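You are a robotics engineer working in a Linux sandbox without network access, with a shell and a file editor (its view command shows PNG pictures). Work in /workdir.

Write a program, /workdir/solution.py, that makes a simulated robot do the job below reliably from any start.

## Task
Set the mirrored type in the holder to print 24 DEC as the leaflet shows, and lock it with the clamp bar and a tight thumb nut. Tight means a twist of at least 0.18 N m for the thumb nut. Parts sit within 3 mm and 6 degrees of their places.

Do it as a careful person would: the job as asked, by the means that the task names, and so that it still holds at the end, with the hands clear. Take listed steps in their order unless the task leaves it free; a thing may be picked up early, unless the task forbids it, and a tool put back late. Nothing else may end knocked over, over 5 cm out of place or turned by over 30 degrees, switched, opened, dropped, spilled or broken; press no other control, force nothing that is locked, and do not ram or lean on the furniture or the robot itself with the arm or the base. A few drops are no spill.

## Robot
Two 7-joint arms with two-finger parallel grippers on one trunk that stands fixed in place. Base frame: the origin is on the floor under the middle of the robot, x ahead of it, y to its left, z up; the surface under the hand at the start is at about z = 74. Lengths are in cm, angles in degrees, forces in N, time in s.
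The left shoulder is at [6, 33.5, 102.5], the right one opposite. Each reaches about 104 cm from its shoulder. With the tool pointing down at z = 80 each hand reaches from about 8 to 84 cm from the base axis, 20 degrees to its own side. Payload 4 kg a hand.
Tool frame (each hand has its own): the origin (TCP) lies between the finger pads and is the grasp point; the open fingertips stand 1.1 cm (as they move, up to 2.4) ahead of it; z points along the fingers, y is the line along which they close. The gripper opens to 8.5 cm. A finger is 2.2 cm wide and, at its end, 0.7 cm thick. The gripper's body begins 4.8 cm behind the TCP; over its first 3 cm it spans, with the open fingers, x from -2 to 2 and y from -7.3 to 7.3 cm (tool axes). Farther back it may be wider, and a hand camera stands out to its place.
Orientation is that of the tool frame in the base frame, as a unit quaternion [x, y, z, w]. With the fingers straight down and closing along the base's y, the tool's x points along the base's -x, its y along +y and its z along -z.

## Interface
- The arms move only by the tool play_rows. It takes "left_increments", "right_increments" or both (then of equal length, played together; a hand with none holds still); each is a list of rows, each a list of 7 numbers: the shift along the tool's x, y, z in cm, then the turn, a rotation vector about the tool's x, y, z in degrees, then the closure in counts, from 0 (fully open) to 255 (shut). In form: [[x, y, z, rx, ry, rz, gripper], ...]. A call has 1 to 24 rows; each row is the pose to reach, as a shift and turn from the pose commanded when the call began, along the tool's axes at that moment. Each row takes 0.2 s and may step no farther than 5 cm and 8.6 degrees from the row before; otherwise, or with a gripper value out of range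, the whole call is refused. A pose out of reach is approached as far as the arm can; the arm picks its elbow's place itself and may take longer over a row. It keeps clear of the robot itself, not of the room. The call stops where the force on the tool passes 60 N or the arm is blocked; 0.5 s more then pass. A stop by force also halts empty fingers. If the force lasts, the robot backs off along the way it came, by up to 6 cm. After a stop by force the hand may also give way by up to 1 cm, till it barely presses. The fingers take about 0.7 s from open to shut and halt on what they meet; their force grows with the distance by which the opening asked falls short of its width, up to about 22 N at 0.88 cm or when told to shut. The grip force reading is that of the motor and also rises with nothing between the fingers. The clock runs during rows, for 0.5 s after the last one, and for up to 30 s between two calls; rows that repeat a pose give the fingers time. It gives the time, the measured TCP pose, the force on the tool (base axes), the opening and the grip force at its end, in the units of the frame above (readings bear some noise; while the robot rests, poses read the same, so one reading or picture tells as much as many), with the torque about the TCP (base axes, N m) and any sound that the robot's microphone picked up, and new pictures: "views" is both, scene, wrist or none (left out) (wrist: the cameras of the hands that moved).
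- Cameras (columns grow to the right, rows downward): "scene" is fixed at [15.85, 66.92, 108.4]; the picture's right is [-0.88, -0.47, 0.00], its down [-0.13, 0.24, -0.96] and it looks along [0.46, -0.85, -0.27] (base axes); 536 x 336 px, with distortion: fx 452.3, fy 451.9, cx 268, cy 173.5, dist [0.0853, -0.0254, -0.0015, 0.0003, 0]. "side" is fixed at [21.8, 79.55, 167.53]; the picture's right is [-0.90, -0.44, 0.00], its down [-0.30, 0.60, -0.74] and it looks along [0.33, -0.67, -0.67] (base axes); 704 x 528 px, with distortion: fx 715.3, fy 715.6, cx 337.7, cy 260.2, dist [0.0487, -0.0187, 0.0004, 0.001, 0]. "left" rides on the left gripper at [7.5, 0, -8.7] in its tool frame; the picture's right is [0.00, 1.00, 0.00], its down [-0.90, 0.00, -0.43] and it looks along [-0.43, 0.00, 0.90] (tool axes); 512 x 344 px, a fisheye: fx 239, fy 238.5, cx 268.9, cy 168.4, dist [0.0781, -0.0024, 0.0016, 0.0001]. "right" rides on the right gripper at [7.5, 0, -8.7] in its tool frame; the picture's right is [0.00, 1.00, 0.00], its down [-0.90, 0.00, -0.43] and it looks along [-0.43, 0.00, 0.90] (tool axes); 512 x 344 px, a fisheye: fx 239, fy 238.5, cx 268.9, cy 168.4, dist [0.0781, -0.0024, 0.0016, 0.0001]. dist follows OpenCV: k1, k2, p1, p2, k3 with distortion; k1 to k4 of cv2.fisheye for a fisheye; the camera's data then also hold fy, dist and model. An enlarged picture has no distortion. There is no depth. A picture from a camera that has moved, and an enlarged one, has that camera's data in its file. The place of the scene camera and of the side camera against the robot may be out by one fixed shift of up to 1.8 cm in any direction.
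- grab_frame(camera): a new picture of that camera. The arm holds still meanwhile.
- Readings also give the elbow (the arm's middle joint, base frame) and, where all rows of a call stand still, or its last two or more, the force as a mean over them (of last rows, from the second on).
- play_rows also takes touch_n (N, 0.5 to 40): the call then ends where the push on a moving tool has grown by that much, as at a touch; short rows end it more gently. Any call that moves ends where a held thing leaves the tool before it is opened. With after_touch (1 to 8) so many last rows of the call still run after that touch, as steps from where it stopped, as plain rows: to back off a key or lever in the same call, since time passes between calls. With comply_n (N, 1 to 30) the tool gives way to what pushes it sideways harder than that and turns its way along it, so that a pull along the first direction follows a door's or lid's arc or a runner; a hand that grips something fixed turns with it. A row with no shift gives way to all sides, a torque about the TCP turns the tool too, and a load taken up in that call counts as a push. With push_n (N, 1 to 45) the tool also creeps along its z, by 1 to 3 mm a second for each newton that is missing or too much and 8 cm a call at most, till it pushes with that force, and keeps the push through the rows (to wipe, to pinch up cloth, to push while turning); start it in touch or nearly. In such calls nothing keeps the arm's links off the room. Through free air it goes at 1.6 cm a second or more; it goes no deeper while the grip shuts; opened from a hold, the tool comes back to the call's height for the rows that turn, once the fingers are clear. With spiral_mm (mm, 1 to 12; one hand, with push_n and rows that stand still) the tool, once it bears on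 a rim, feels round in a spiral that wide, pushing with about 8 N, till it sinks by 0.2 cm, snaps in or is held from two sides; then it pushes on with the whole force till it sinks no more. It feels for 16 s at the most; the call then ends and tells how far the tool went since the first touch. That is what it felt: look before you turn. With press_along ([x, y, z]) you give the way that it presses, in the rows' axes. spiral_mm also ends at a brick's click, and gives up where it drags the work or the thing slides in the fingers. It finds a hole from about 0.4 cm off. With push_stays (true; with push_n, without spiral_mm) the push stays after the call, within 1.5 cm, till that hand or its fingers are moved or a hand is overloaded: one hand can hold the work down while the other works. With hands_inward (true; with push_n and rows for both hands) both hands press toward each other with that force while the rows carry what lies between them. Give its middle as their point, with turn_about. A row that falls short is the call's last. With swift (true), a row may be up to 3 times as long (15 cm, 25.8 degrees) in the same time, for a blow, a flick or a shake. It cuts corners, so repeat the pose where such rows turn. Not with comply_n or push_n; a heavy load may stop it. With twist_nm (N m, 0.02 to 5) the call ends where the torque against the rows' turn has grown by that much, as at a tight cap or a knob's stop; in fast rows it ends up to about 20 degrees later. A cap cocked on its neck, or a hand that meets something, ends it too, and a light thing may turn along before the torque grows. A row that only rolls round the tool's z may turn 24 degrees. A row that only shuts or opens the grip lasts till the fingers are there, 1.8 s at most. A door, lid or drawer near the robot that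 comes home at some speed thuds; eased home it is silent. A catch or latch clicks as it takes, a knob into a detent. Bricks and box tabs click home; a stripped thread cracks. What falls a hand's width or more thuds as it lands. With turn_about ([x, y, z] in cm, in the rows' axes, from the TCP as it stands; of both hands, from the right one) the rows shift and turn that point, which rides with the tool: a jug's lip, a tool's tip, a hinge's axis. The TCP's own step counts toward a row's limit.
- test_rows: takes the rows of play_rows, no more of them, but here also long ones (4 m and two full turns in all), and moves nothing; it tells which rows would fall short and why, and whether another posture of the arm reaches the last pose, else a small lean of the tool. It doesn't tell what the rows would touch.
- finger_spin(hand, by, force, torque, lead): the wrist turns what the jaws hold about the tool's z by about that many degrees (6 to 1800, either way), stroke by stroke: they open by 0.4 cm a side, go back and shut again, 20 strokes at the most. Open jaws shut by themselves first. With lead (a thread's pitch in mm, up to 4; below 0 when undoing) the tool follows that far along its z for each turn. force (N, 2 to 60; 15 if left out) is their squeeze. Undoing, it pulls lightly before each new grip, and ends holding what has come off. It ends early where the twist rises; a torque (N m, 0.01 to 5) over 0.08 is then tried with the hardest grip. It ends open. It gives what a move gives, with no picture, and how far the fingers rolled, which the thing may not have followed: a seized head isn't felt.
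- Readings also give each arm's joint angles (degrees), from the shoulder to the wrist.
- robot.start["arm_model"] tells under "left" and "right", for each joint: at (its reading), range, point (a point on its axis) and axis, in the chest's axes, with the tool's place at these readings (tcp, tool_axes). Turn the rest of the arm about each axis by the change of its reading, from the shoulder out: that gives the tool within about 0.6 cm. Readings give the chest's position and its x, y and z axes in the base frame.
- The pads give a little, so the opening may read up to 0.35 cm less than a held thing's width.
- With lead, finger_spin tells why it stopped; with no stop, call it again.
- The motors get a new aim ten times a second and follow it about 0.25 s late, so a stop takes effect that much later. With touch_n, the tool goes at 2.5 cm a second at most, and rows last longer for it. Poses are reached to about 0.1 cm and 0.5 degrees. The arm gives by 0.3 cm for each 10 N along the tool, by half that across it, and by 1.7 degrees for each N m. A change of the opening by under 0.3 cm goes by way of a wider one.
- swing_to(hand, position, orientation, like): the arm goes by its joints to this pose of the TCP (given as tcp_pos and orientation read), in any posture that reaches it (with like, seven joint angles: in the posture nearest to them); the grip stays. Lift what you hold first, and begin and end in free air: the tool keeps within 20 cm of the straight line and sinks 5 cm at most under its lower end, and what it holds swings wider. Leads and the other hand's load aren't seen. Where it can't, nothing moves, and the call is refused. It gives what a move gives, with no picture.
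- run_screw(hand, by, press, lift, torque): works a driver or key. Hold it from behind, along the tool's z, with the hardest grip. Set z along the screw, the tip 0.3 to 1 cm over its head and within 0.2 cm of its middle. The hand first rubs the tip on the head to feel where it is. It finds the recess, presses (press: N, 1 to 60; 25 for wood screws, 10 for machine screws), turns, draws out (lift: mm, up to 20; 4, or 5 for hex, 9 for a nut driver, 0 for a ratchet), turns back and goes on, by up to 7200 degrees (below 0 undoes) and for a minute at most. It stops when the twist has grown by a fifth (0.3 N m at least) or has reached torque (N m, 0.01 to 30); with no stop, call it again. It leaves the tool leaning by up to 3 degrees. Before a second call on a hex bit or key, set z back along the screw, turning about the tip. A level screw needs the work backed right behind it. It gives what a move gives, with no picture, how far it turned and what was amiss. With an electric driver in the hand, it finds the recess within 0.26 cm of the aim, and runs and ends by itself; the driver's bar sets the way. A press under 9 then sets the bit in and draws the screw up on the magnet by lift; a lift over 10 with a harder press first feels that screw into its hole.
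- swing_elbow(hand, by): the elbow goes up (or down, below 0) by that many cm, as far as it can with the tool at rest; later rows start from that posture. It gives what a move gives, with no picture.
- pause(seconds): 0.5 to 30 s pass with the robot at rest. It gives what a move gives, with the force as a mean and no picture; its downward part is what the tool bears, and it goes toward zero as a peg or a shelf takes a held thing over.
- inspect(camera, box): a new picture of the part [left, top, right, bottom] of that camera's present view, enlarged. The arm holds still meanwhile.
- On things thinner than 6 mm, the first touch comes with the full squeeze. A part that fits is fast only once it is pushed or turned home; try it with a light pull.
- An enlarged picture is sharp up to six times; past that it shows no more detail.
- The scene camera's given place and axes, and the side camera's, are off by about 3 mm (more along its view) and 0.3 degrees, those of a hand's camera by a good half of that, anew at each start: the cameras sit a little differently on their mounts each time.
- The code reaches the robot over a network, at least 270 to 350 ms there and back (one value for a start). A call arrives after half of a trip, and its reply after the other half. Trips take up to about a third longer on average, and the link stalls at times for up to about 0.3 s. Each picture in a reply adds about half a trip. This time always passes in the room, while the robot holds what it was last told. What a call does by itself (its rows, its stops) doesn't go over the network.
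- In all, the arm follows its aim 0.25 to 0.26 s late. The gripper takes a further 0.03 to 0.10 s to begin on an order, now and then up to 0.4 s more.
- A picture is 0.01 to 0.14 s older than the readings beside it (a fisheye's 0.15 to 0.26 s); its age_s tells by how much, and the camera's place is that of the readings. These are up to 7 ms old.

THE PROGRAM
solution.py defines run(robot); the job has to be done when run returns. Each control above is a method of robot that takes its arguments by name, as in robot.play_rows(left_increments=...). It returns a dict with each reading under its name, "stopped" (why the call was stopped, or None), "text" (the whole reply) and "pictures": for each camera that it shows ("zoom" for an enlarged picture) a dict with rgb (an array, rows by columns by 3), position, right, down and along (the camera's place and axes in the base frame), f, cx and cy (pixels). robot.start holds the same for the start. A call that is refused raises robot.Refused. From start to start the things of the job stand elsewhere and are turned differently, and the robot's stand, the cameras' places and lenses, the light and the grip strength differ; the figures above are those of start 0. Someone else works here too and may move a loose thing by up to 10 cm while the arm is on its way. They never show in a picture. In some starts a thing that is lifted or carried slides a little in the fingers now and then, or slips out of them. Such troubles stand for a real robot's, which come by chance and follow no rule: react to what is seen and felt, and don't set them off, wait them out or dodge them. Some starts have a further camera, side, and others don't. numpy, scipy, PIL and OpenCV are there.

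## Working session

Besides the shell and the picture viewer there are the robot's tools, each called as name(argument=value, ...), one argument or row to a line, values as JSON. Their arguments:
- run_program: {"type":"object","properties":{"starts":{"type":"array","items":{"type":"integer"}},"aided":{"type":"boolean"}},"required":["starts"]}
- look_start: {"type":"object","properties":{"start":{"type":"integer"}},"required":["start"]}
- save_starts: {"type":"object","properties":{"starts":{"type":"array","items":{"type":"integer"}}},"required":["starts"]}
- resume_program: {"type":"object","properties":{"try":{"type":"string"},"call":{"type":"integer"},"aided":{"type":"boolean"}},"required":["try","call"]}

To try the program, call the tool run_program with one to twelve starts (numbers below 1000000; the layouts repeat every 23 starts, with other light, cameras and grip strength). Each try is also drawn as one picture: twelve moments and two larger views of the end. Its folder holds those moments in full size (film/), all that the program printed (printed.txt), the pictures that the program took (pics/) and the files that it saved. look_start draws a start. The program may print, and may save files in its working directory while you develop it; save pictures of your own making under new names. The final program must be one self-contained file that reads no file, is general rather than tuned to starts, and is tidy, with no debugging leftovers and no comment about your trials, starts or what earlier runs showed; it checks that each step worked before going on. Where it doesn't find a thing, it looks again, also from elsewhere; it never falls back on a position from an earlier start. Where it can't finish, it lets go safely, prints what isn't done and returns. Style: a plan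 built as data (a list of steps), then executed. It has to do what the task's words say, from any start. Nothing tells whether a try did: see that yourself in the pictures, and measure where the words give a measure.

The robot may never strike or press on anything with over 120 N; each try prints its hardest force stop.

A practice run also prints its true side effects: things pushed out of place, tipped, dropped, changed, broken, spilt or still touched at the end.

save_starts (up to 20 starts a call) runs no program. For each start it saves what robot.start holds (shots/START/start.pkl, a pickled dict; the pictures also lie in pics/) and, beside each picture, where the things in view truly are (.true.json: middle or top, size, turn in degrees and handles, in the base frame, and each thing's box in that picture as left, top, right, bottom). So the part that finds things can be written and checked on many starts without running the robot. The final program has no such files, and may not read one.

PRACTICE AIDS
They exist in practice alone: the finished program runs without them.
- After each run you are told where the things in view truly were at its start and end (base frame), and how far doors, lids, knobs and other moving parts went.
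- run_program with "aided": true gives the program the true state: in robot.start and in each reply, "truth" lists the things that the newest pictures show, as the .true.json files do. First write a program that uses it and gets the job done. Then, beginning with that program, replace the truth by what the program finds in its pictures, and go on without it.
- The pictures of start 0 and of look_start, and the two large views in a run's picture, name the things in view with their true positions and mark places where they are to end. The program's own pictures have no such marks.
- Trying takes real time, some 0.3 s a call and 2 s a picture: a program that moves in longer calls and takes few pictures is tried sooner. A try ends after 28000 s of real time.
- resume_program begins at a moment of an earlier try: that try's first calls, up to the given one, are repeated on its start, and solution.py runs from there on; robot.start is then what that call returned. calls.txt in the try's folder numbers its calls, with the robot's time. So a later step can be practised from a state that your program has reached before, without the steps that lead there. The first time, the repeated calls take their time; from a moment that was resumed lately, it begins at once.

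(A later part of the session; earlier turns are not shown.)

```bash
cd /workdir; cat src/9_job.py
```

```text
# ---------------------------------------------------------------- handling

ROW = ("2", "4", "spacer", "D", "E", "C")  # mirrored type reads from the right end of the holder
END_WALL, BAR_TOP, THREAD_TOP = 6.715, SHELF + 1.12, STUD_TOP - 0.53
BAR_DROP = 1.72  # how high the type keeps the fingers, and so the bar, over the bar's place
TWIST = 0.25  # N m, with a margin over the 0.18 that counts as tight
PLACES = {**{name: shift(END_WALL - 1.1 - 2.2 * slot, ROW_Y, FLOOR) for slot, name in enumerate(ROW)},
          "bar": shift(0, 0, SHELF), "nut": shift(0, 0, BAR_TOP)}
REACHES = (0.4, 0.3, 0.2, 0.12, 0.08, 0.06)
VIEW_SLACK = np.diag([2, 2, 2, 300, 300, 300])  # two views of a thing can disagree by about a millimetre
SLIDES = [shift(x, 0, z) @ turn(tilt * Y) for x, z, tilt in product((0, -0.6, 0.6), (0, 0.6), (0, -15, 15))]
Load = namedtuple("Load", "name pose width")


class Handler(Lookout):
    """Measures parts, picks them up and sets them down."""

    def __init__(self, robot):
        super().__init__(robot)
        self.robot = robot
        self.planner = Planner(self.arms, self.scene)
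        self.load = None

    def track(self, name, guesses, views, stiffness=np.zeros((6, 6))):
        """The best fit of a part to the views, starting from each of the guesses. All views have to bear it out."""
        shape, fits = SHAPES[name], []
        for view in views:
            self.scene.screen(view, name, guesses[0])
        for guess in guesses:
            pose = fit(shape, guess, views, REACHES, stiffness)
            ratings = [rate(shape, fit(shape, pose, [view], (0.12, 0.06), VIEW_SLACK), view, 0.05, 0.5) for view in views]
            ratings = [(quality, share) for quality, share in ratings if share > 0.25] or [(0, 0)]
            fits.append((np.mean(ratings, 0)[0], len(fits), Thing(name, pose, *min(ratings))))
        return max(fits)[2]

    def measure(self, name, hover):
        """Fix a part's pose from two sides, ending at the hover pose. Tells whether it is still about where it was."""
        thing, arm = self.scene.get(name), self.arm
        middle, radius = middle_of(thing), SHAPES[name].radius + 1.5
        way = Z if angle(carry(hover, CAMERA[:3, 3]) - middle, Z) > 18 else -hover[:3, 2]
        views = [self.look(middle, 15 + radius, radius, way, yaw_and_lean(hover)[0])]
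        self.notice(arm.picture(middle, radius + 5), (RED, BRASS, BEIGE))
        self.travel(arm, hover)
        views.append(arm.picture(middle, radius))
        turns = (0,) if name in HANDLES else (0, 90, 180, 270)
        for rises in ((0,), (-1.4, -0.7, 0.7, 1.4, 2.1)):
            found = self.track(name, [shift(rise * Z) @ thing.pose @ turn(degrees * Z) for rise in rises for degrees in turns], views)
            if found.quality > 0.5:
                break
        print("   measure", name, views[0].number, middle_of(found).round(2), "moved", (middle_of(found) - middle).round(2), rotvec_of(inv(thing.pose) @ found.pose).round(), "q", round(found.quality, 2), round(found.share, 2))  # DEV
        self.scene.forget(name)
        if found.quality < 0.5 or name in GLYPHS and not bears_glyph(name, found.pose, views):
            self.find(name, middle)
            return False
        self.scene.put(name, found.pose)
        return True

    def grasp_of(self, name, move):
        return self.scene.get(name).pose @ move.symmetry @ move.grip.tool

    def plan(self, name, places):
        """The next move for the part. A part that no grip suits is dragged into the open, to be looked at anew."""
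        move = self.planner.move_for(name, places, self.arm.side)
        if move:
            return move
        side, pose, offset = self.planner.drag_for(name, self.arm.side)
        arm = self.use(side)
        self.travel(arm, arm.lifted(pose))
        arm.shut()
        touched = arm.move(shift(0, 0, -0.9) @ pose, 0.25, touch_n=5)
        if touched:
            arm.move(shift(offset) @ arm.aim, 0.3, push_n=14)
        print("   drag", name, offset.round(1), touched, (arm.pose - pose)[:3, 3].round(2), arm.force)  # DEV
        self.rise()
        raise Mishap(f"{name} had no room for the fingers")

    def approach(self, name, places):
        """Bring a hand over the part, look at it afresh, and give the move to make from there."""
        for _ in range(6):
            self.find(name)
            move = self.plan(name, places)
            arm = self.use(move.side)
            hover = arm.lifted(self.grasp_of(name, move) @ shift(0, 0, -3))
            if self.measure(name, hover):
                move = self.plan(name, places)
                miss = inv(hover) @ arm.lifted(self.grasp_of(name, move) @ shift(0, 0, -3))
                if move.side == arm.side and norm(miss[:3, 3]) < 3 and norm(rotvec_of(miss)) < 35:
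                    return move
        raise Mishap(f"{name} could not be measured")

    def reach(self, name, grasp, opening):
        """From just above, bring the open fingers round a part."""
        arm, over = self.arm, grasp @ shift(0, 0, -3)
        arm.open_to(opening)
        if arm.move(over, 0.8, touch_n=8) or arm.settle(over, 0.08) or arm.move(grasp, 0.3, touch_n=6):
            raise Mishap(f"the fingers met something on their way to {name}")

    def pick(self, name, move):
        arm, grasp = self.arm, self.grasp_of(name, move)
        print("   pick", name, move.side, "final" if move.final else "stage", "tool", move.grip.tool[:3, 3].round(2), "lean", round(angle(move.grip.tool[:3, 2], -Z)), "cost", move.grip.cost, "open", move.opening, "yaw", round(yaw_and_lean(grasp)[0]), np.round(arm.posture(grasp)[:3]))  # DEV
        self.reach(name, grasp, move.opening)
        arm.shut()
        print("   shut", arm.width, "arm error", (arm.pose - grasp)[:3, 3].round(2), arm.force)  # DEV
        if not -0.45 < arm.width - move.grip.width < 0.3:
            raise Mishap(f"the fingers did not close on {name}")
        core, planned = handle_of(name).core, inv(move.grip.tool)
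        miss = carry(inv(arm.pose) @ self.scene.get(name).pose, core) - carry(planned, core)
        self.load = Load(name, shift(miss * [1, 0, 1]) @ planned, move.grip.width)
        self.scene.forget(name)
        stopped = self.rise()
        self.check_hold()
        if stopped and arm.force[2] < -10:
            self.release(0.6)
            raise Mishap(f"{name} is stuck where it lies")

    def fetch(self, name, places):
        """Get the part into a hand, by way of free spots if need be, with a grip that suits one of the places. Gives it."""
        for _ in range(5):
            move = self.approach(name, places)
            self.pick(name, move)
            if move.final:
                return move.goal
            self.set_down(move.goal)
        raise Mishap(f"no grip on {name} suits its place")

    def check_hold(self):
        if self.arm.width < self.load.width - 0.6:
            raise Mishap(f"{self.load.name} slipped out of the fingers")

    def outline(self):
        """The corners of what the hand holds, in the tool frame."""
        return carry(self.load.pose, BULKS[self.load.name].hull) if self.load else ()

    def rise(self):
        return self.arm.move(self.arm.lifted(self.arm.aim, self.outline()), 0.5, touch_n=20)

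    def regard(self):
        """See how the part sits in the fingers now, and tell whether it showed. It can slide in the plane of the pads."""
        self.check_hold()
        arm, (name, held, width) = self.arm, self.load
        shape = SHAPES[name]
        view = arm.picture(carry(arm.pose @ held, shape.middle), shape.radius + 1.2)
        axes = np.kron(np.eye(2), arm.pose[:3, :3])
        firm, loose = (axes @ np.diag([give, 30, give, 300, 20 * give, 300]) @ axes.T for give in (3, 0.1))
        found = self.track(name, [arm.pose @ held], [view], firm)
        slid = self.track(name, [arm.pose @ slide @ held for slide in SLIDES[:1 if found.quality > 0.65 else None]], [view], loose)
        print("   firm/loose", round(found.quality, 2), round(slid.quality, 2))  # DEV
        if slid.quality > found.quality + 0.08:
            found = slid
        print("   in hand", view.number, (carry(inv(arm.pose) @ found.pose, shape.middle) - carry(held, shape.middle)).round(2), rotvec_of(inv(arm.pose) @ found.pose @ inv(held)).round(1), "q", round(found.quality, 2), round(found.share, 2), "w", arm.width)  # DEV
        if found.quality > 0.4:
            self.load = Load(name, inv(arm.pose) @ found.pose, width)
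        return found.quality > 0.4

    def bring(self, goal):
        """Carry the part to just over a goal."""
        self.travel(self.arm, self.arm.lifted(goal @ inv(self.load.pose), self.outline()), self.outline())

    def feed(self, goal, step, force):
        """Move the part toward a pose till something holds it up. Gives what is left of the way, in that pose's axes."""
        for _ in range(5):
            before = self.arm.pose
            stopped = self.arm.move(goal @ inv(self.load.pose), step, touch_n=force)
            self.check_hold()
            left = (inv(goal) @ self.arm.pose @ self.load.pose)[:3, 3]
            print("   feed", (inv(self.holder) @ goal)[:3, 3].round(2), "left", left.round(2), "F", (self.arm.force @ self.holder[:3, :3]).round(1), stopped and stopped[:30])  # DEV
            if not stopped or norm((self.arm.pose - before)[:3, 3]) < 0.07:
                break
        return left

    def release(self, spare):
        name, held, width = self.load
        self.scene.put(name, self.arm.pose @ held)
        self.withdraw(width + spare)

    def withdraw(self, opening):
        self.load = None
        self.arm.open_to(opening)
        self.rise()
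        self.arm.open_to(8.5)

    def set_down(self, goal):
        self.bring(goal)
        self.regard()
        if self.feed(shift(0, 0, 0.6) @ goal, 0.5, 4)[2] < 0.3:
            self.feed(shift(0, 0, -0.6) @ goal, 0.15, 3)
        self.release(1.2)

    def let_go(self):
        """Set down on a free spot what the hand holds, and lift the open hand clear."""
        arm = self.arm
        arm.play([arm.aim] * 3)
        if not self.load or arm.width < 0.5:
            return self.withdraw(min(arm.width + (arm.closure == SHUT), 8.5))
        self.load = self.load._replace(width=min(self.load.width, arm.width + 0.3))
        self.rise()
        self.regard()
        name, held, width = self.load
        rests, spots = UPRIGHT + handle_of(name).halfway, self.planner.free_spots(name)
        goal = self.planner.stage_for(arm, name, Grip(0, inv(held), width), rests, spots)
        if goal is not None:
            return self.set_down(goal)
        arm.move(shift(0, 0, TABLE - arm.aim[2, 3]) @ arm.aim, 0.3, touch_n=3)
        self.release(1.2)


class Setter(Handler):
    """The steps of the job."""

    @property
    def holder(self):
        return self.scene.get("holder").pose

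    def place_of(self, name):
        return self.holder @ PLACES[name]

    def review(self, names):
        """Look from two sides at those of the parts that should be in their places, and note which of them are."""
        names = [name for name in names if self.scene.get(name)
                 and norm((self.scene.get(name).pose - self.place_of(name))[:2, 3]) < 0.8]
        if not names:
            return
        corners = np.vstack([carry(self.place_of(name), BULKS[name].hull) for name in names])
        middle = corners.mean(0)
        radius = norm(corners - middle, axis=1).max() + 1.2
        along = yaw_and_lean(self.holder @ DOWN)[0]
        yaw = along + 180 * round((yaw_and_lean(self.arm.aim)[0] - along) / 180)
        views = [self.look(middle, 15 + 1.3 * radius, radius, heading(yaw + 180, lean), yaw) for lean in (37, 0)]
        for name in names:
            pose, hull = self.scene.get(name).pose, BULKS[name].hull
            turns = handle_of(name).symmetries
            place = min((self.place_of(name) @ turn(degrees * Z) for degrees in turns), key=lambda place: norm(place - pose))
            found = self.track(name, [place, pose], views, np.diag([0, 0, 1, 30, 30, 30]))
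            miss = abs(carry(inv(place) @ found.pose, hull) - hull).max()
            print("   seat", name, views[0].number, (inv(place) @ found.pose)[:3, 3].round(2), rotvec_of(inv(place) @ found.pose).round(1), "miss", round(miss, 2), "q", round(found.quality, 2), round(found.share, 2))  # DEV
            if found.quality < 0.4 or name in GLYPHS and not bears_glyph(name, found.pose, views):
                self.scene.forget(name)
            elif miss < (0.55 if name in self.scene.seated else 0.33):
                self.scene.seat(name, place)
            else:
                self.scene.put(name, found.pose)

    def confirm(self, *names):
        self.review(names)
        for name in names:
            if name not in self.scene.seated:
                raise Mishap(f"{name} is not in its place")

    def hover(self, goal, within):
        """Put the part at a pose in free air, after a look at how it sits in the fingers."""
        shows, (name, held, width) = self.regard(), self.load
        tool = goal @ inv(held)
        if not (shows and self.arm.reaches(tool, 0.1) and self.planner.can_open(name, tool, width, -0.12)):
            raise Mishap(f"{name} has shifted in the fingers")
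        if norm(self.feed(goal, 0.3, 4)) > 0.4 or self.arm.settle(tool, within):
            raise Mishap(f"{name} met something on its way down")

    def insert(self, goal, height, depth):
        """From this height lower the part to a goal, and on by up to this depth. If it catches, lift it and try again."""
        for _ in range(3):
            self.hover(goal @ shift(0, 0, height), 0.06)
            if self.feed(goal @ shift(0, 0, -depth), 0.12, 5)[2] < depth + 0.25:
                return
            self.feed(goal @ shift(0, 0, height), 0.3, 10)
        raise Mishap(f"{self.load.name} did not go into its place")

    def in_the_way(self, name):
        """The other blocks that lie in the channel at or beyond this block's place, the farthest first."""
        place = inv(self.place_of(name))
        spots = [(*carry(place, middle_of(thing)), thing.name) for thing in self.scene.things
                 if thing.name in (*GLYPHS, "spacer") and thing.name != name]
        end = -END_WALL - PLACES[name][0, 3]
        return [other for x, y, z, other in sorted(spots) if end < x < 1.1 and abs(y) < 2 and z > 0.8]

    def set_type(self, name):
        """Lower a block into the channel a little short of its place, then slide it up to its neighbour."""
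        place = self.place_of(name)
        self.find(name)
        self.review([name])
        if name in self.scene.seated:
            return
        for other in self.in_the_way(name):
            move = self.approach(other, [])
            self.pick(other, move)
            self.set_down(move.goal)
        self.fetch(name, [place])
        self.bring(place @ shift(-0.35, 0, 0))
        self.hover(place @ shift(-0.35, 0, 3.4), 0.1)
        if name == ROW[-1]:
            self.hover(place @ shift(-0.35, 0, 1.3), 0.15)
        self.insert(place @ shift(-0.12 if name == ROW[-1] else -0.35, 0, 0), 1.3, 0.3)
        here = shift(self.arm.pose[:3, 3] + 0.04 * Z) @ spin(self.arm.aim) @ self.load.pose
        self.feed(here @ shift(0.2 - (inv(place) @ here)[0, 3], 0, 0), 0.1, 3)
        self.release(0.5)
        self.confirm(name)

    def set_bar(self, name):
        """Thread the bar onto the stud as far as the fingers clear the type, and let it slide down onto its pins."""
        self.confirm(*ROW)
        entry = self.place_of(name) @ shift(0, 0, BAR_DROP)
        self.fetch(name, [entry])
        self.bring(entry)
        self.insert(entry, 0.85, 0.4)
        self.release(0.6)
        self.confirm(name)

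    def is_on_stud(self, name):
        miss = inv(self.place_of(name)) @ self.scene.get(name).pose
        return norm(miss[:2, 3]) < 0.35 and angle(miss[:3, 2], Z) < 12

    def set_nut(self, name):
        """Put the nut on the stud, take a new, upright grip on it and spin it down till it is tight."""
        for arm in self.arms.values():
            arm.headroom = STUD_TOP + 3.0
        self.find(name)
        entries = [self.holder @ shift(0, 0, THREAD_TOP) @ turn(degrees * Z) for degrees in HANDLES[name].symmetries]
        if not self.is_on_stud(name):
            entry = self.fetch(name, entries)
            self.bring(entry)
            self.insert(entry, 0.9, 0.3)
            self.release(1.0)
        side, grasp = self.planner.spinning_grasp(entries[0], self.arm.side)
        arm = self.use(side)
        if not self.measure(name, arm.lifted(grasp @ shift(0, 0, -3))) or not self.is_on_stud(name):
            raise Mishap("the nut is not on the stud")
        height = np.clip((inv(self.holder) @ self.scene.get(name).pose)[2, 3], BAR_TOP, THREAD_TOP)
        self.reach(name, shift(0, 0, height - THREAD_TOP) @ grasp, 4.4)
        tight = self.tighten()
        self.withdraw(4.4)
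        self.scene.put(name, self.place_of(name))
        if not tight:
            raise Mishap("the nut did not get tight")
        self.confirm(name)

    def tighten(self):
        """Spin the nut till two tries running meet the full twist. Tells whether they did."""
        arm, firm = self.arm, 0
        for _ in range(7):
            reply = self.robot.finger_spin(hand=arm.side, by=900, torque=TWIST, lead=1.0)
            arm.read(reply)
            arm.aim = arm.pose
            print("   spin", reply["fingers rolled"], reply["strokes"], reply["stopped"], (inv(self.holder) @ arm.pose)[:3, 3].round(2))  # DEV
            firm = firm + 1 if "to the torque asked" in (reply["stopped"] or "") else 0
            if firm > 1 and reply["fingers rolled"] < 45:
                return True
        return False

    def take_bearings(self, side):
        """Find the leaflet and the holder, measure the holder with this arm's camera, and look over its side."""
        self.use(side)
        self.look((50, 0.45 * self.arm.shoulder[1], TABLE), 30, 19)
        if not self.scene.get("leaflet"):
            self.find_leaflet()
        if not self.scene.get("holder"):
            self.find_holder()
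        self.measure_holder()
        self.survey()

    def recover(self, name):
        """After a mishap: free the hand, and see afresh how things lie round the part and in the holder."""
        self.let_go()
        if name in PLACES:
            spot = middle_of(self.scene.get(name)) if self.scene.get(name) else self.arm.pose[:3, 3]
            self.scene.clear(spot, 8)
            self.notice(self.look_at((*spot[:2], TABLE + 1), 30, 19))
            for names in (["bar"], ROW):
                if "bar" not in self.scene.seated:
                    self.review(names)
            self.find(name, spot)

    def stand_clear(self, side):
        self.park(self.arms[side])


# ---------------------------------------------------------------- the plan

Step = namedtuple("Step", "label action subject")
PLAN = [
    *(Step(f"look over the {side} side", Setter.take_bearings, side) for side in ("left", "right")),
    *(Step(f"set the {name} in the holder", Setter.set_type, name) for name in ROW),
    Step("lay on the clamp bar", Setter.set_bar, "bar"),
    Step("tighten the thumb nut", Setter.set_nut, "nut"),
    *(Step(f"take the {side} hand clear", Setter.stand_clear, side) for side in ("left", "right")),
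]
MOST_MISHAPS, MOST_ALIKE = 20, 6


def run(robot):
    setter, done, mishaps = Setter(robot), set(), []
    step = PLAN[0]

    def remaining():
        """Parts count as done only while they are seen to be in their places."""
        return [step for step in PLAN if not (step.subject in setter.scene.seated if step.subject in PLACES else step in done)]

    while remaining() and len(mishaps) < MOST_MISHAPS and not (mishaps and mishaps.count(mishaps[-1]) >= MOST_ALIKE):
        try:
            if mishaps:
                setter.recover(step.subject)
            while remaining():
                step = remaining()[0]
                step.action(setter, step.subject)
                done.add(step)
        except Exception as error:
            mishaps.append(f"Could not {step.label}: {error}.")
            print(mishaps[-1])
            if not isinstance(error, Mishap): print(traceback.format_exc())  # DEV
    if not remaining():
        print("Done: the type is set and locked.")
        return
    try:
        setter.let_go()
    except Exception as error:
        print(f"While letting go: {error}.")
    print("Not done: " + "; ".join(step.label for step in remaining()) + ".")
```

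```bash
cd /workdir; cat src/1_geometry.py src/2_shapes.py src/3_parts.py
```

```text
"""Set the date type 24 DEC in its holder and lock it with the clamp bar and the thumb nut.

Lengths are in cm and angles in degrees. A pose is a 4 x 4 matrix in the base frame.
"""
from collections import namedtuple
from functools import lru_cache
from itertools import islice, product

import cv2
import numpy as np
from numpy.linalg import inv, norm
from scipy.spatial.transform import Rotation

X, Y, Z = np.eye(3)
TABLE = 74.0


class Mishap(Exception):
    """A step went wrong in a way that another try may mend."""


# ---------------------------------------------------------------- geometry

def shift(*offset):
    pose = np.eye(4)
    pose[:3, 3] = np.ravel(offset)
    return pose


def turn(rotvec):
    pose = np.eye(4)
    pose[:3, :3] = cv2.Rodrigues(np.radians(np.asarray(rotvec, float)))[0]
    return pose


def rotvec_of(pose):
    return Rotation.from_matrix(pose[:3, :3]).as_rotvec(degrees=True)


def carry(pose, points):
    return np.asarray(points) @ pose[:3, :3].T + pose[:3, 3]


def unit(v):
    return v / np.maximum(norm(v, axis=-1, keepdims=True), 1e-9)


def angle(a, b):
    return np.degrees(np.arccos(np.clip(unit(a) @ unit(b), -1, 1)))


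def swing(a, b):
    """The rotation vector of the shortest turn that takes direction a to b."""
    return unit(np.cross(a, b)) * angle(a, b)


def heading(degrees, lean=90.0):
    """The direction that leans this far from the vertical toward a compass heading."""
    a, b = np.radians([degrees, lean])
    return np.array([np.cos(a) * np.sin(b), np.sin(a) * np.sin(b), np.cos(b)])


def spin(pose):
    """A pose's turn alone."""
    return shift(-pose[:3, 3]) @ pose


def grid(*axes):
    return np.stack(np.meshgrid(*axes, indexing="ij"), -1).reshape(-1, len(axes))


def span(half, step):
    n = int(round(half / step))
    return np.arange(-n, n + 1) * step


# ---------------------------------------------------------------- shapes

PAINTS = ("beige", "red", "brass", "grey", "dark", "navy", "print", "any")
Prism = namedtuple("Prism", "outline low high paint bevel", defaults=("any", 0.0))


def oblong(x0, x1, y0, y1):
    return np.array([[x0, y0], [x1, y0], [x1, y1], [x0, y1]], float)


def polygon(x, y, radius, corners=12):
    a = (np.arange(corners) + 0.5) * 2 * np.pi / corners
    return np.c_[x + radius * np.cos(a), y + radius * np.sin(a)]


def stroke(a, b, radius):
    a, b = np.array(a), np.array(b)
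    arc = np.arctan2(*(b - a)[::-1]) + np.radians([-90, -45, 0, 45, 90])
    cap = radius * np.c_[np.cos(arc), np.sin(arc)]
    return np.vstack([b + cap, a - cap])


class Solid:
    """A union of convex prisms."""

    def __init__(self, prisms):
        self.prisms = prisms
        self.corners = [np.array([[*p, z] for z in (q.low, q.high) for p in q.outline]) for q in prisms]
        self.planes = np.zeros((len(prisms), max(len(q.outline) for q in prisms) + 2, 4))
        for planes, q in zip(self.planes, prisms):
            along = unit(np.roll(q.outline, -1, 0) - q.outline)
            out = np.c_[along[:, 1], -along[:, 0], 0 * along[:, 0]]
            planes[:] = 0, 0, 1, -q.high
            planes[-1] = 0, 0, -1, q.low
            planes[:len(out)] = np.c_[out, -(out[:, :2] * q.outline).sum(1)]
        self.hull = np.vstack(self.corners)
        self.middle = (self.hull.min(0) + self.hull.max(0)) / 2
        self.radius = norm(self.hull - self.middle, axis=1).max()

    def _heights(self, points):
        flat = self.planes.reshape(-1, 4)
        return (points @ flat[:, :3].T + flat[:, 3]).reshape(len(points), *self.planes.shape[:2])

    def gaps(self, points):
        """How far each point lies outside each prism."""
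        return self._heights(points).max(2)

    def hides(self, points, eye):
        start = self._heights(points)
        rate = self._heights(eye[None]) - start
        crossing = -start / np.where(abs(rate) < 1e-9, 1e-9, rate)
        enter = np.where(rate < 0, crossing, 0).max(2)
        leave = np.where(rate >= 0, crossing, 1).min(2)
        return (enter < leave).any(1)

    def rims(self, pitch):
        """Points along all edges, with the normals of the two faces that meet there."""
        rows = []
        for index, (q, planes, corners) in enumerate(zip(self.prisms, self.planes, self.corners)):
            n = len(q.outline)
            for i in range(n):
                j, side = (i + 1) % n, planes[i, :3]
                for a, b, other in ((i, j, -Z), (n + i, n + j, Z), (j, n + j, planes[j, :3])):
                    count = int(norm(corners[b] - corners[a]) / pitch + (0.618 * (i + 1)) % 1)
                    for t in (np.arange(count) + 0.5) / max(count, 1):
                        rows.append([*(corners[a] + t * (corners[b] - corners[a])), *side, *other, index])
        rows = np.array(rows)
        return rows[:, :3], rows[:, 3:6], rows[:, 6:9], rows[:, 9].astype(int)


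class Shape(Solid):
    """A solid with the edges and the painted spots by which it is told in a picture."""

    def __init__(self, prisms, pitch):
        super().__init__(prisms)
        paints = np.array([PAINTS.index(q.paint) for q in prisms])
        points, first, second, owner = self.rims(pitch)
        self.smooth = (first * second).sum(1) > 0.6
        bare, real = [], np.zeros(len(points), bool)
        for face, other in ((first, second), (second, first)):
            over = self.gaps(points + 0.01 * (face + other))
            under = self.gaps(points + 0.01 * (other - face)).min(1)
            bare.append(self.gaps(points + 0.01 * (face - other * ~self.smooth[:, None])).min(1) > 0)
            other_paint = (over.min(1) < 0) & (paints[over.argmin(1)] != paints[owner])
            real |= bare[-1] & (other_paint | (over.min(1) > 0) & ((under > 0) | self.smooth))
        self.points, self.smooth = points[real], self.smooth[real]
        self.normals = np.stack([first, second], 1)[real]
        self.bare = np.stack(bare, 1)[real]
        self.bevel = np.array([q.bevel for q in prisms])[owner][real]
        self.red = (paints == PAINTS.index("red"))[owner][real]
        self.spots, self.spot_normals, self.spot_paints = self._spots(paints, pitch)

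    def _spots(self, paints, pitch):
        rows, rng = [], np.random.default_rng(0)
        for q, planes, corners, paint in zip(self.prisms, self.planes, self.corners, paints):
            n = len(q.outline)
            faces = [(corners[[i, (i + 1) % n, n + (i + 1) % n, n + i]], planes[i, :3]) for i in range(n)]
            for face, normal in faces + [(corners[:n], -Z), (corners[n:], Z)]:
                middle = face.mean(0)
                a, b = face - middle, np.roll(face, -1, 0) - middle
                areas = norm(np.cross(a, b), axis=1) / 2
                count = int(areas.sum() / pitch ** 2 * (1.0 if q.paint == "red" else 0.5) + 0.3)
                k = rng.choice(len(face), count, p=areas / areas.sum())
                t, r = rng.random((2, count, 1))
                spots = middle + 0.9 * np.sqrt(r) * (t * a[k] + (1 - t) * b[k]) + 0.01 * normal
                rows += [[*p, *normal, paint] for p in spots if q.paint != "any"]
        rows = np.array(rows).reshape(-1, 7)
        rows = rows[self.gaps(rows[:, :3]).min(1) > 0]
        return rows[:, :3], rows[:, 3:6], rows[:, 6].astype(int)

    def edges_from(self, eye):
        """The edge points that show from this eye, their outward directions, and which of them border red."""
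        sight = unit(eye - self.points)
        facing = np.einsum("ijk,ik->ij", self.normals, sight)
        outline = facing.prod(1) < 0
        shown = ((facing > 0.02) & self.bare).any(1) & (outline | ~(self.smooth | self.red))
        normals, sight, facing = self.normals[shown], sight[shown], facing[shown]
        corner = normals.sum(1)
        outward = unit(np.cross(np.cross(normals[:, 0], normals[:, 1]), sight))
        outward[(outward * corner).sum(1) < 0] *= -1
        bulge = np.where(outline[shown, None], outward, unit(corner))
        points = self.points[shown] + self.bevel[shown, None] * (bulge - corner)
        free = ~self.hides(self.points[shown] + 0.02 * ((facing > 0)[:, :, None] * normals).sum(1), eye)
        return points[free], outward[free], self.red[shown][free]

    def spots_from(self, eye):
        shown = (unit(eye - self.spots) * self.spot_normals).sum(1) > 0.2
        shown[shown] = ~self.hides(self.spots[shown], eye)
        return self.spots[shown], self.spot_paints[shown]


# The mirrored glyphs as lines, seen from above with the block's foot at the top.
GLYPHS = {
    "2": [[(0.6, 0.58), (0.36, 0.92), (-0.3, 0.92), (-0.6, 0.58), (-0.6, 0.2), (0.6, -0.72), (0.6, -0.92),
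           (-0.6, -0.92)]],
    "4": [[(-0.37, -0.92), (-0.37, 0.92), (0.6, -0.35), (-0.65, -0.35)]],
    "5": [[(-0.58, 0.92), (0.48, 0.92), (0.53, 0.18), (-0.27, 0.18), (-0.6, -0.12), (-0.6, -0.6), (-0.27, -0.92),
           (0.33, -0.92), (0.6, -0.68)]],
    "6": [[(-0.48, 0.92), (0.12, 0.92), (0.6, 0.35), (0.6, -0.6), (0.27, -0.92), (-0.27, -0.92), (-0.6, -0.6),
           (-0.6, -0.18), (-0.27, 0.12), (0.6, 0.12)]],
    "A": [[(-0.6, -0.92), (0, 0.92), (0.6, -0.92)], [(-0.4, -0.4), (0.4, -0.4)]],
    "C": [[(-0.6, 0.63), (-0.27, 0.92), (0.26, 0.92), (0.6, 0.5), (0.6, -0.5), (0.26, -0.92), (-0.27, -0.92),
           (-0.6, -0.63)]],
    "D": [[(0.6, 0.92), (-0.05, 0.92), (-0.6, 0.45), (-0.6, -0.45), (-0.05, -0.92), (0.6, -0.92), (0.6, 0.92)]],
    "E": [[(-0.6, 0.92), (0.6, 0.92), (0.6, -0.92), (-0.6, -0.92)], [(0.6, 0), (-0.36, 0)]],
    "N": [[(-0.6, 0.92), (-0.6, -0.92), (0.6, 0.92), (0.6, -0.92)]],
}
BODY = Prism(oblong(-1.1, 1.1, -1.2, 1.2), 0, 2.8, "beige", 0.1)
FOOT = Prism(oblong(-1.05, 1.05, 1.0, 1.8), 0, 0.92, "beige", 0.1)
SPACER = [BODY._replace(high=2.4, paint="grey"), FOOT._replace(paint="grey")]
BAR = [Prism(oblong(-6.58, 6.58, -1.89, 1.89), 0, 1.08, "brass")] + [Prism(polygon(x, 0, 0.36), 1, 1.1) for x in (-5, 0, 5)]
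NUT = [Prism(polygon(0, 0, 1.4), 1.45, 2.7, "red", 0.03), Prism(polygon(0, 0, 0.69), 0, 1.45),
       Prism(polygon(0, 0, 0.35), 2.6, 2.72)]
MAT = [Prism(oblong(-9.5, 9.5, -7.5, 7.5), 0, 0.6, "navy")]
LEAFLET = [Prism(oblong(-21, 21, 0, 29.7), -0.3, 0, "print")]

# The holder's frame lies on the table under the stud, with x along the row and y toward the back.
FLOOR, SHELF, STUD_TOP, ROW_Y = 1.6, 2.55, 4.78, -3.25
HOLDER = [
    Prism(oblong(-7.96, 7.96, -5.62, -4.6), 0, SHELF, "dark"),
    Prism(oblong(-7.96, 7.96, -1.25, 1.77), 0, SHELF, "dark"),
    Prism(oblong(-7.96, -6.78, -4.6, -1.25), 0, SHELF, "dark"),
    Prism(oblong(6.78, 7.96, -4.6, -1.25), 0, SHELF, "dark"),
    Prism(oblong(-6.78, 6.78, -4.6, -1.25), 0, FLOOR, "dark"),
    Prism(oblong(-10.2, 10.2, -3.1, -0.72), 0, 0.26, "dark"),
    Prism(polygon(0, 0, 0.3), SHELF, STUD_TOP, "any", 0.1),
    Prism(polygon(-5, 0, 0.3), SHELF, 3.15, "any", 0.1),
    Prism(polygon(5, 0, 0.3), SHELF, 3.15, "any", 0.1),
]


def type_block(glyph):
    lines = [pair for line in GLYPHS[glyph] for pair in zip(line, line[1:])]
    return [BODY, FOOT] + [Prism(stroke(a, b, 0.15), 2.8, 3.0, "red") for a, b in lines]


def tip_ahead(width):
    """How far the fingertips stand ahead of the TCP at this opening."""
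    return np.sqrt(32.66 - (width / 2 - 0.6) ** 2) - 3.29


class Bulk(Solid):
    """A solid with points on its edges, for telling how near it comes to another."""

    def __init__(self, prisms, pitch):
        super().__init__(prisms)
        self.skin = np.vstack([self.hull, self.rims(pitch)[0]])


@lru_cache(None)
def hand_bulk(width):
    """The fingers, and the rest of the hand, in the tool frame."""
    inner, tip = width / 2, tip_ahead(width)

    def pair(half, near, far, low, high):
        return [Prism(oblong(-half, half, *sorted((s * near, s * far))), low, high) for s in (-1, 1)]

    fingers = pair(1.1, inner, inner + 0.7, tip - 3.8, tip) + pair(0.75, inner + 0.7, inner + 1.35, tip - 3.8, tip - 0.55)
    rest = pair(1.45, inner, inner + 3.1, tip - 6, tip - 3.8) + [
        Prism(oblong(-2, 2, -7.4, 7.4), -10.5, -3.6),
        Prism(polygon(0, 0, 4.6, 8), -31, -10.3),
        Prism(oblong(-5.4, -2.8, -1.9, 1.9), -15, -8.4),
        Prism(oblong(4, 10.2, -2.5, 2.5), -24, -8.3)]
    return Bulk(fingers, 0.4), Bulk(rest, 2.5)
```

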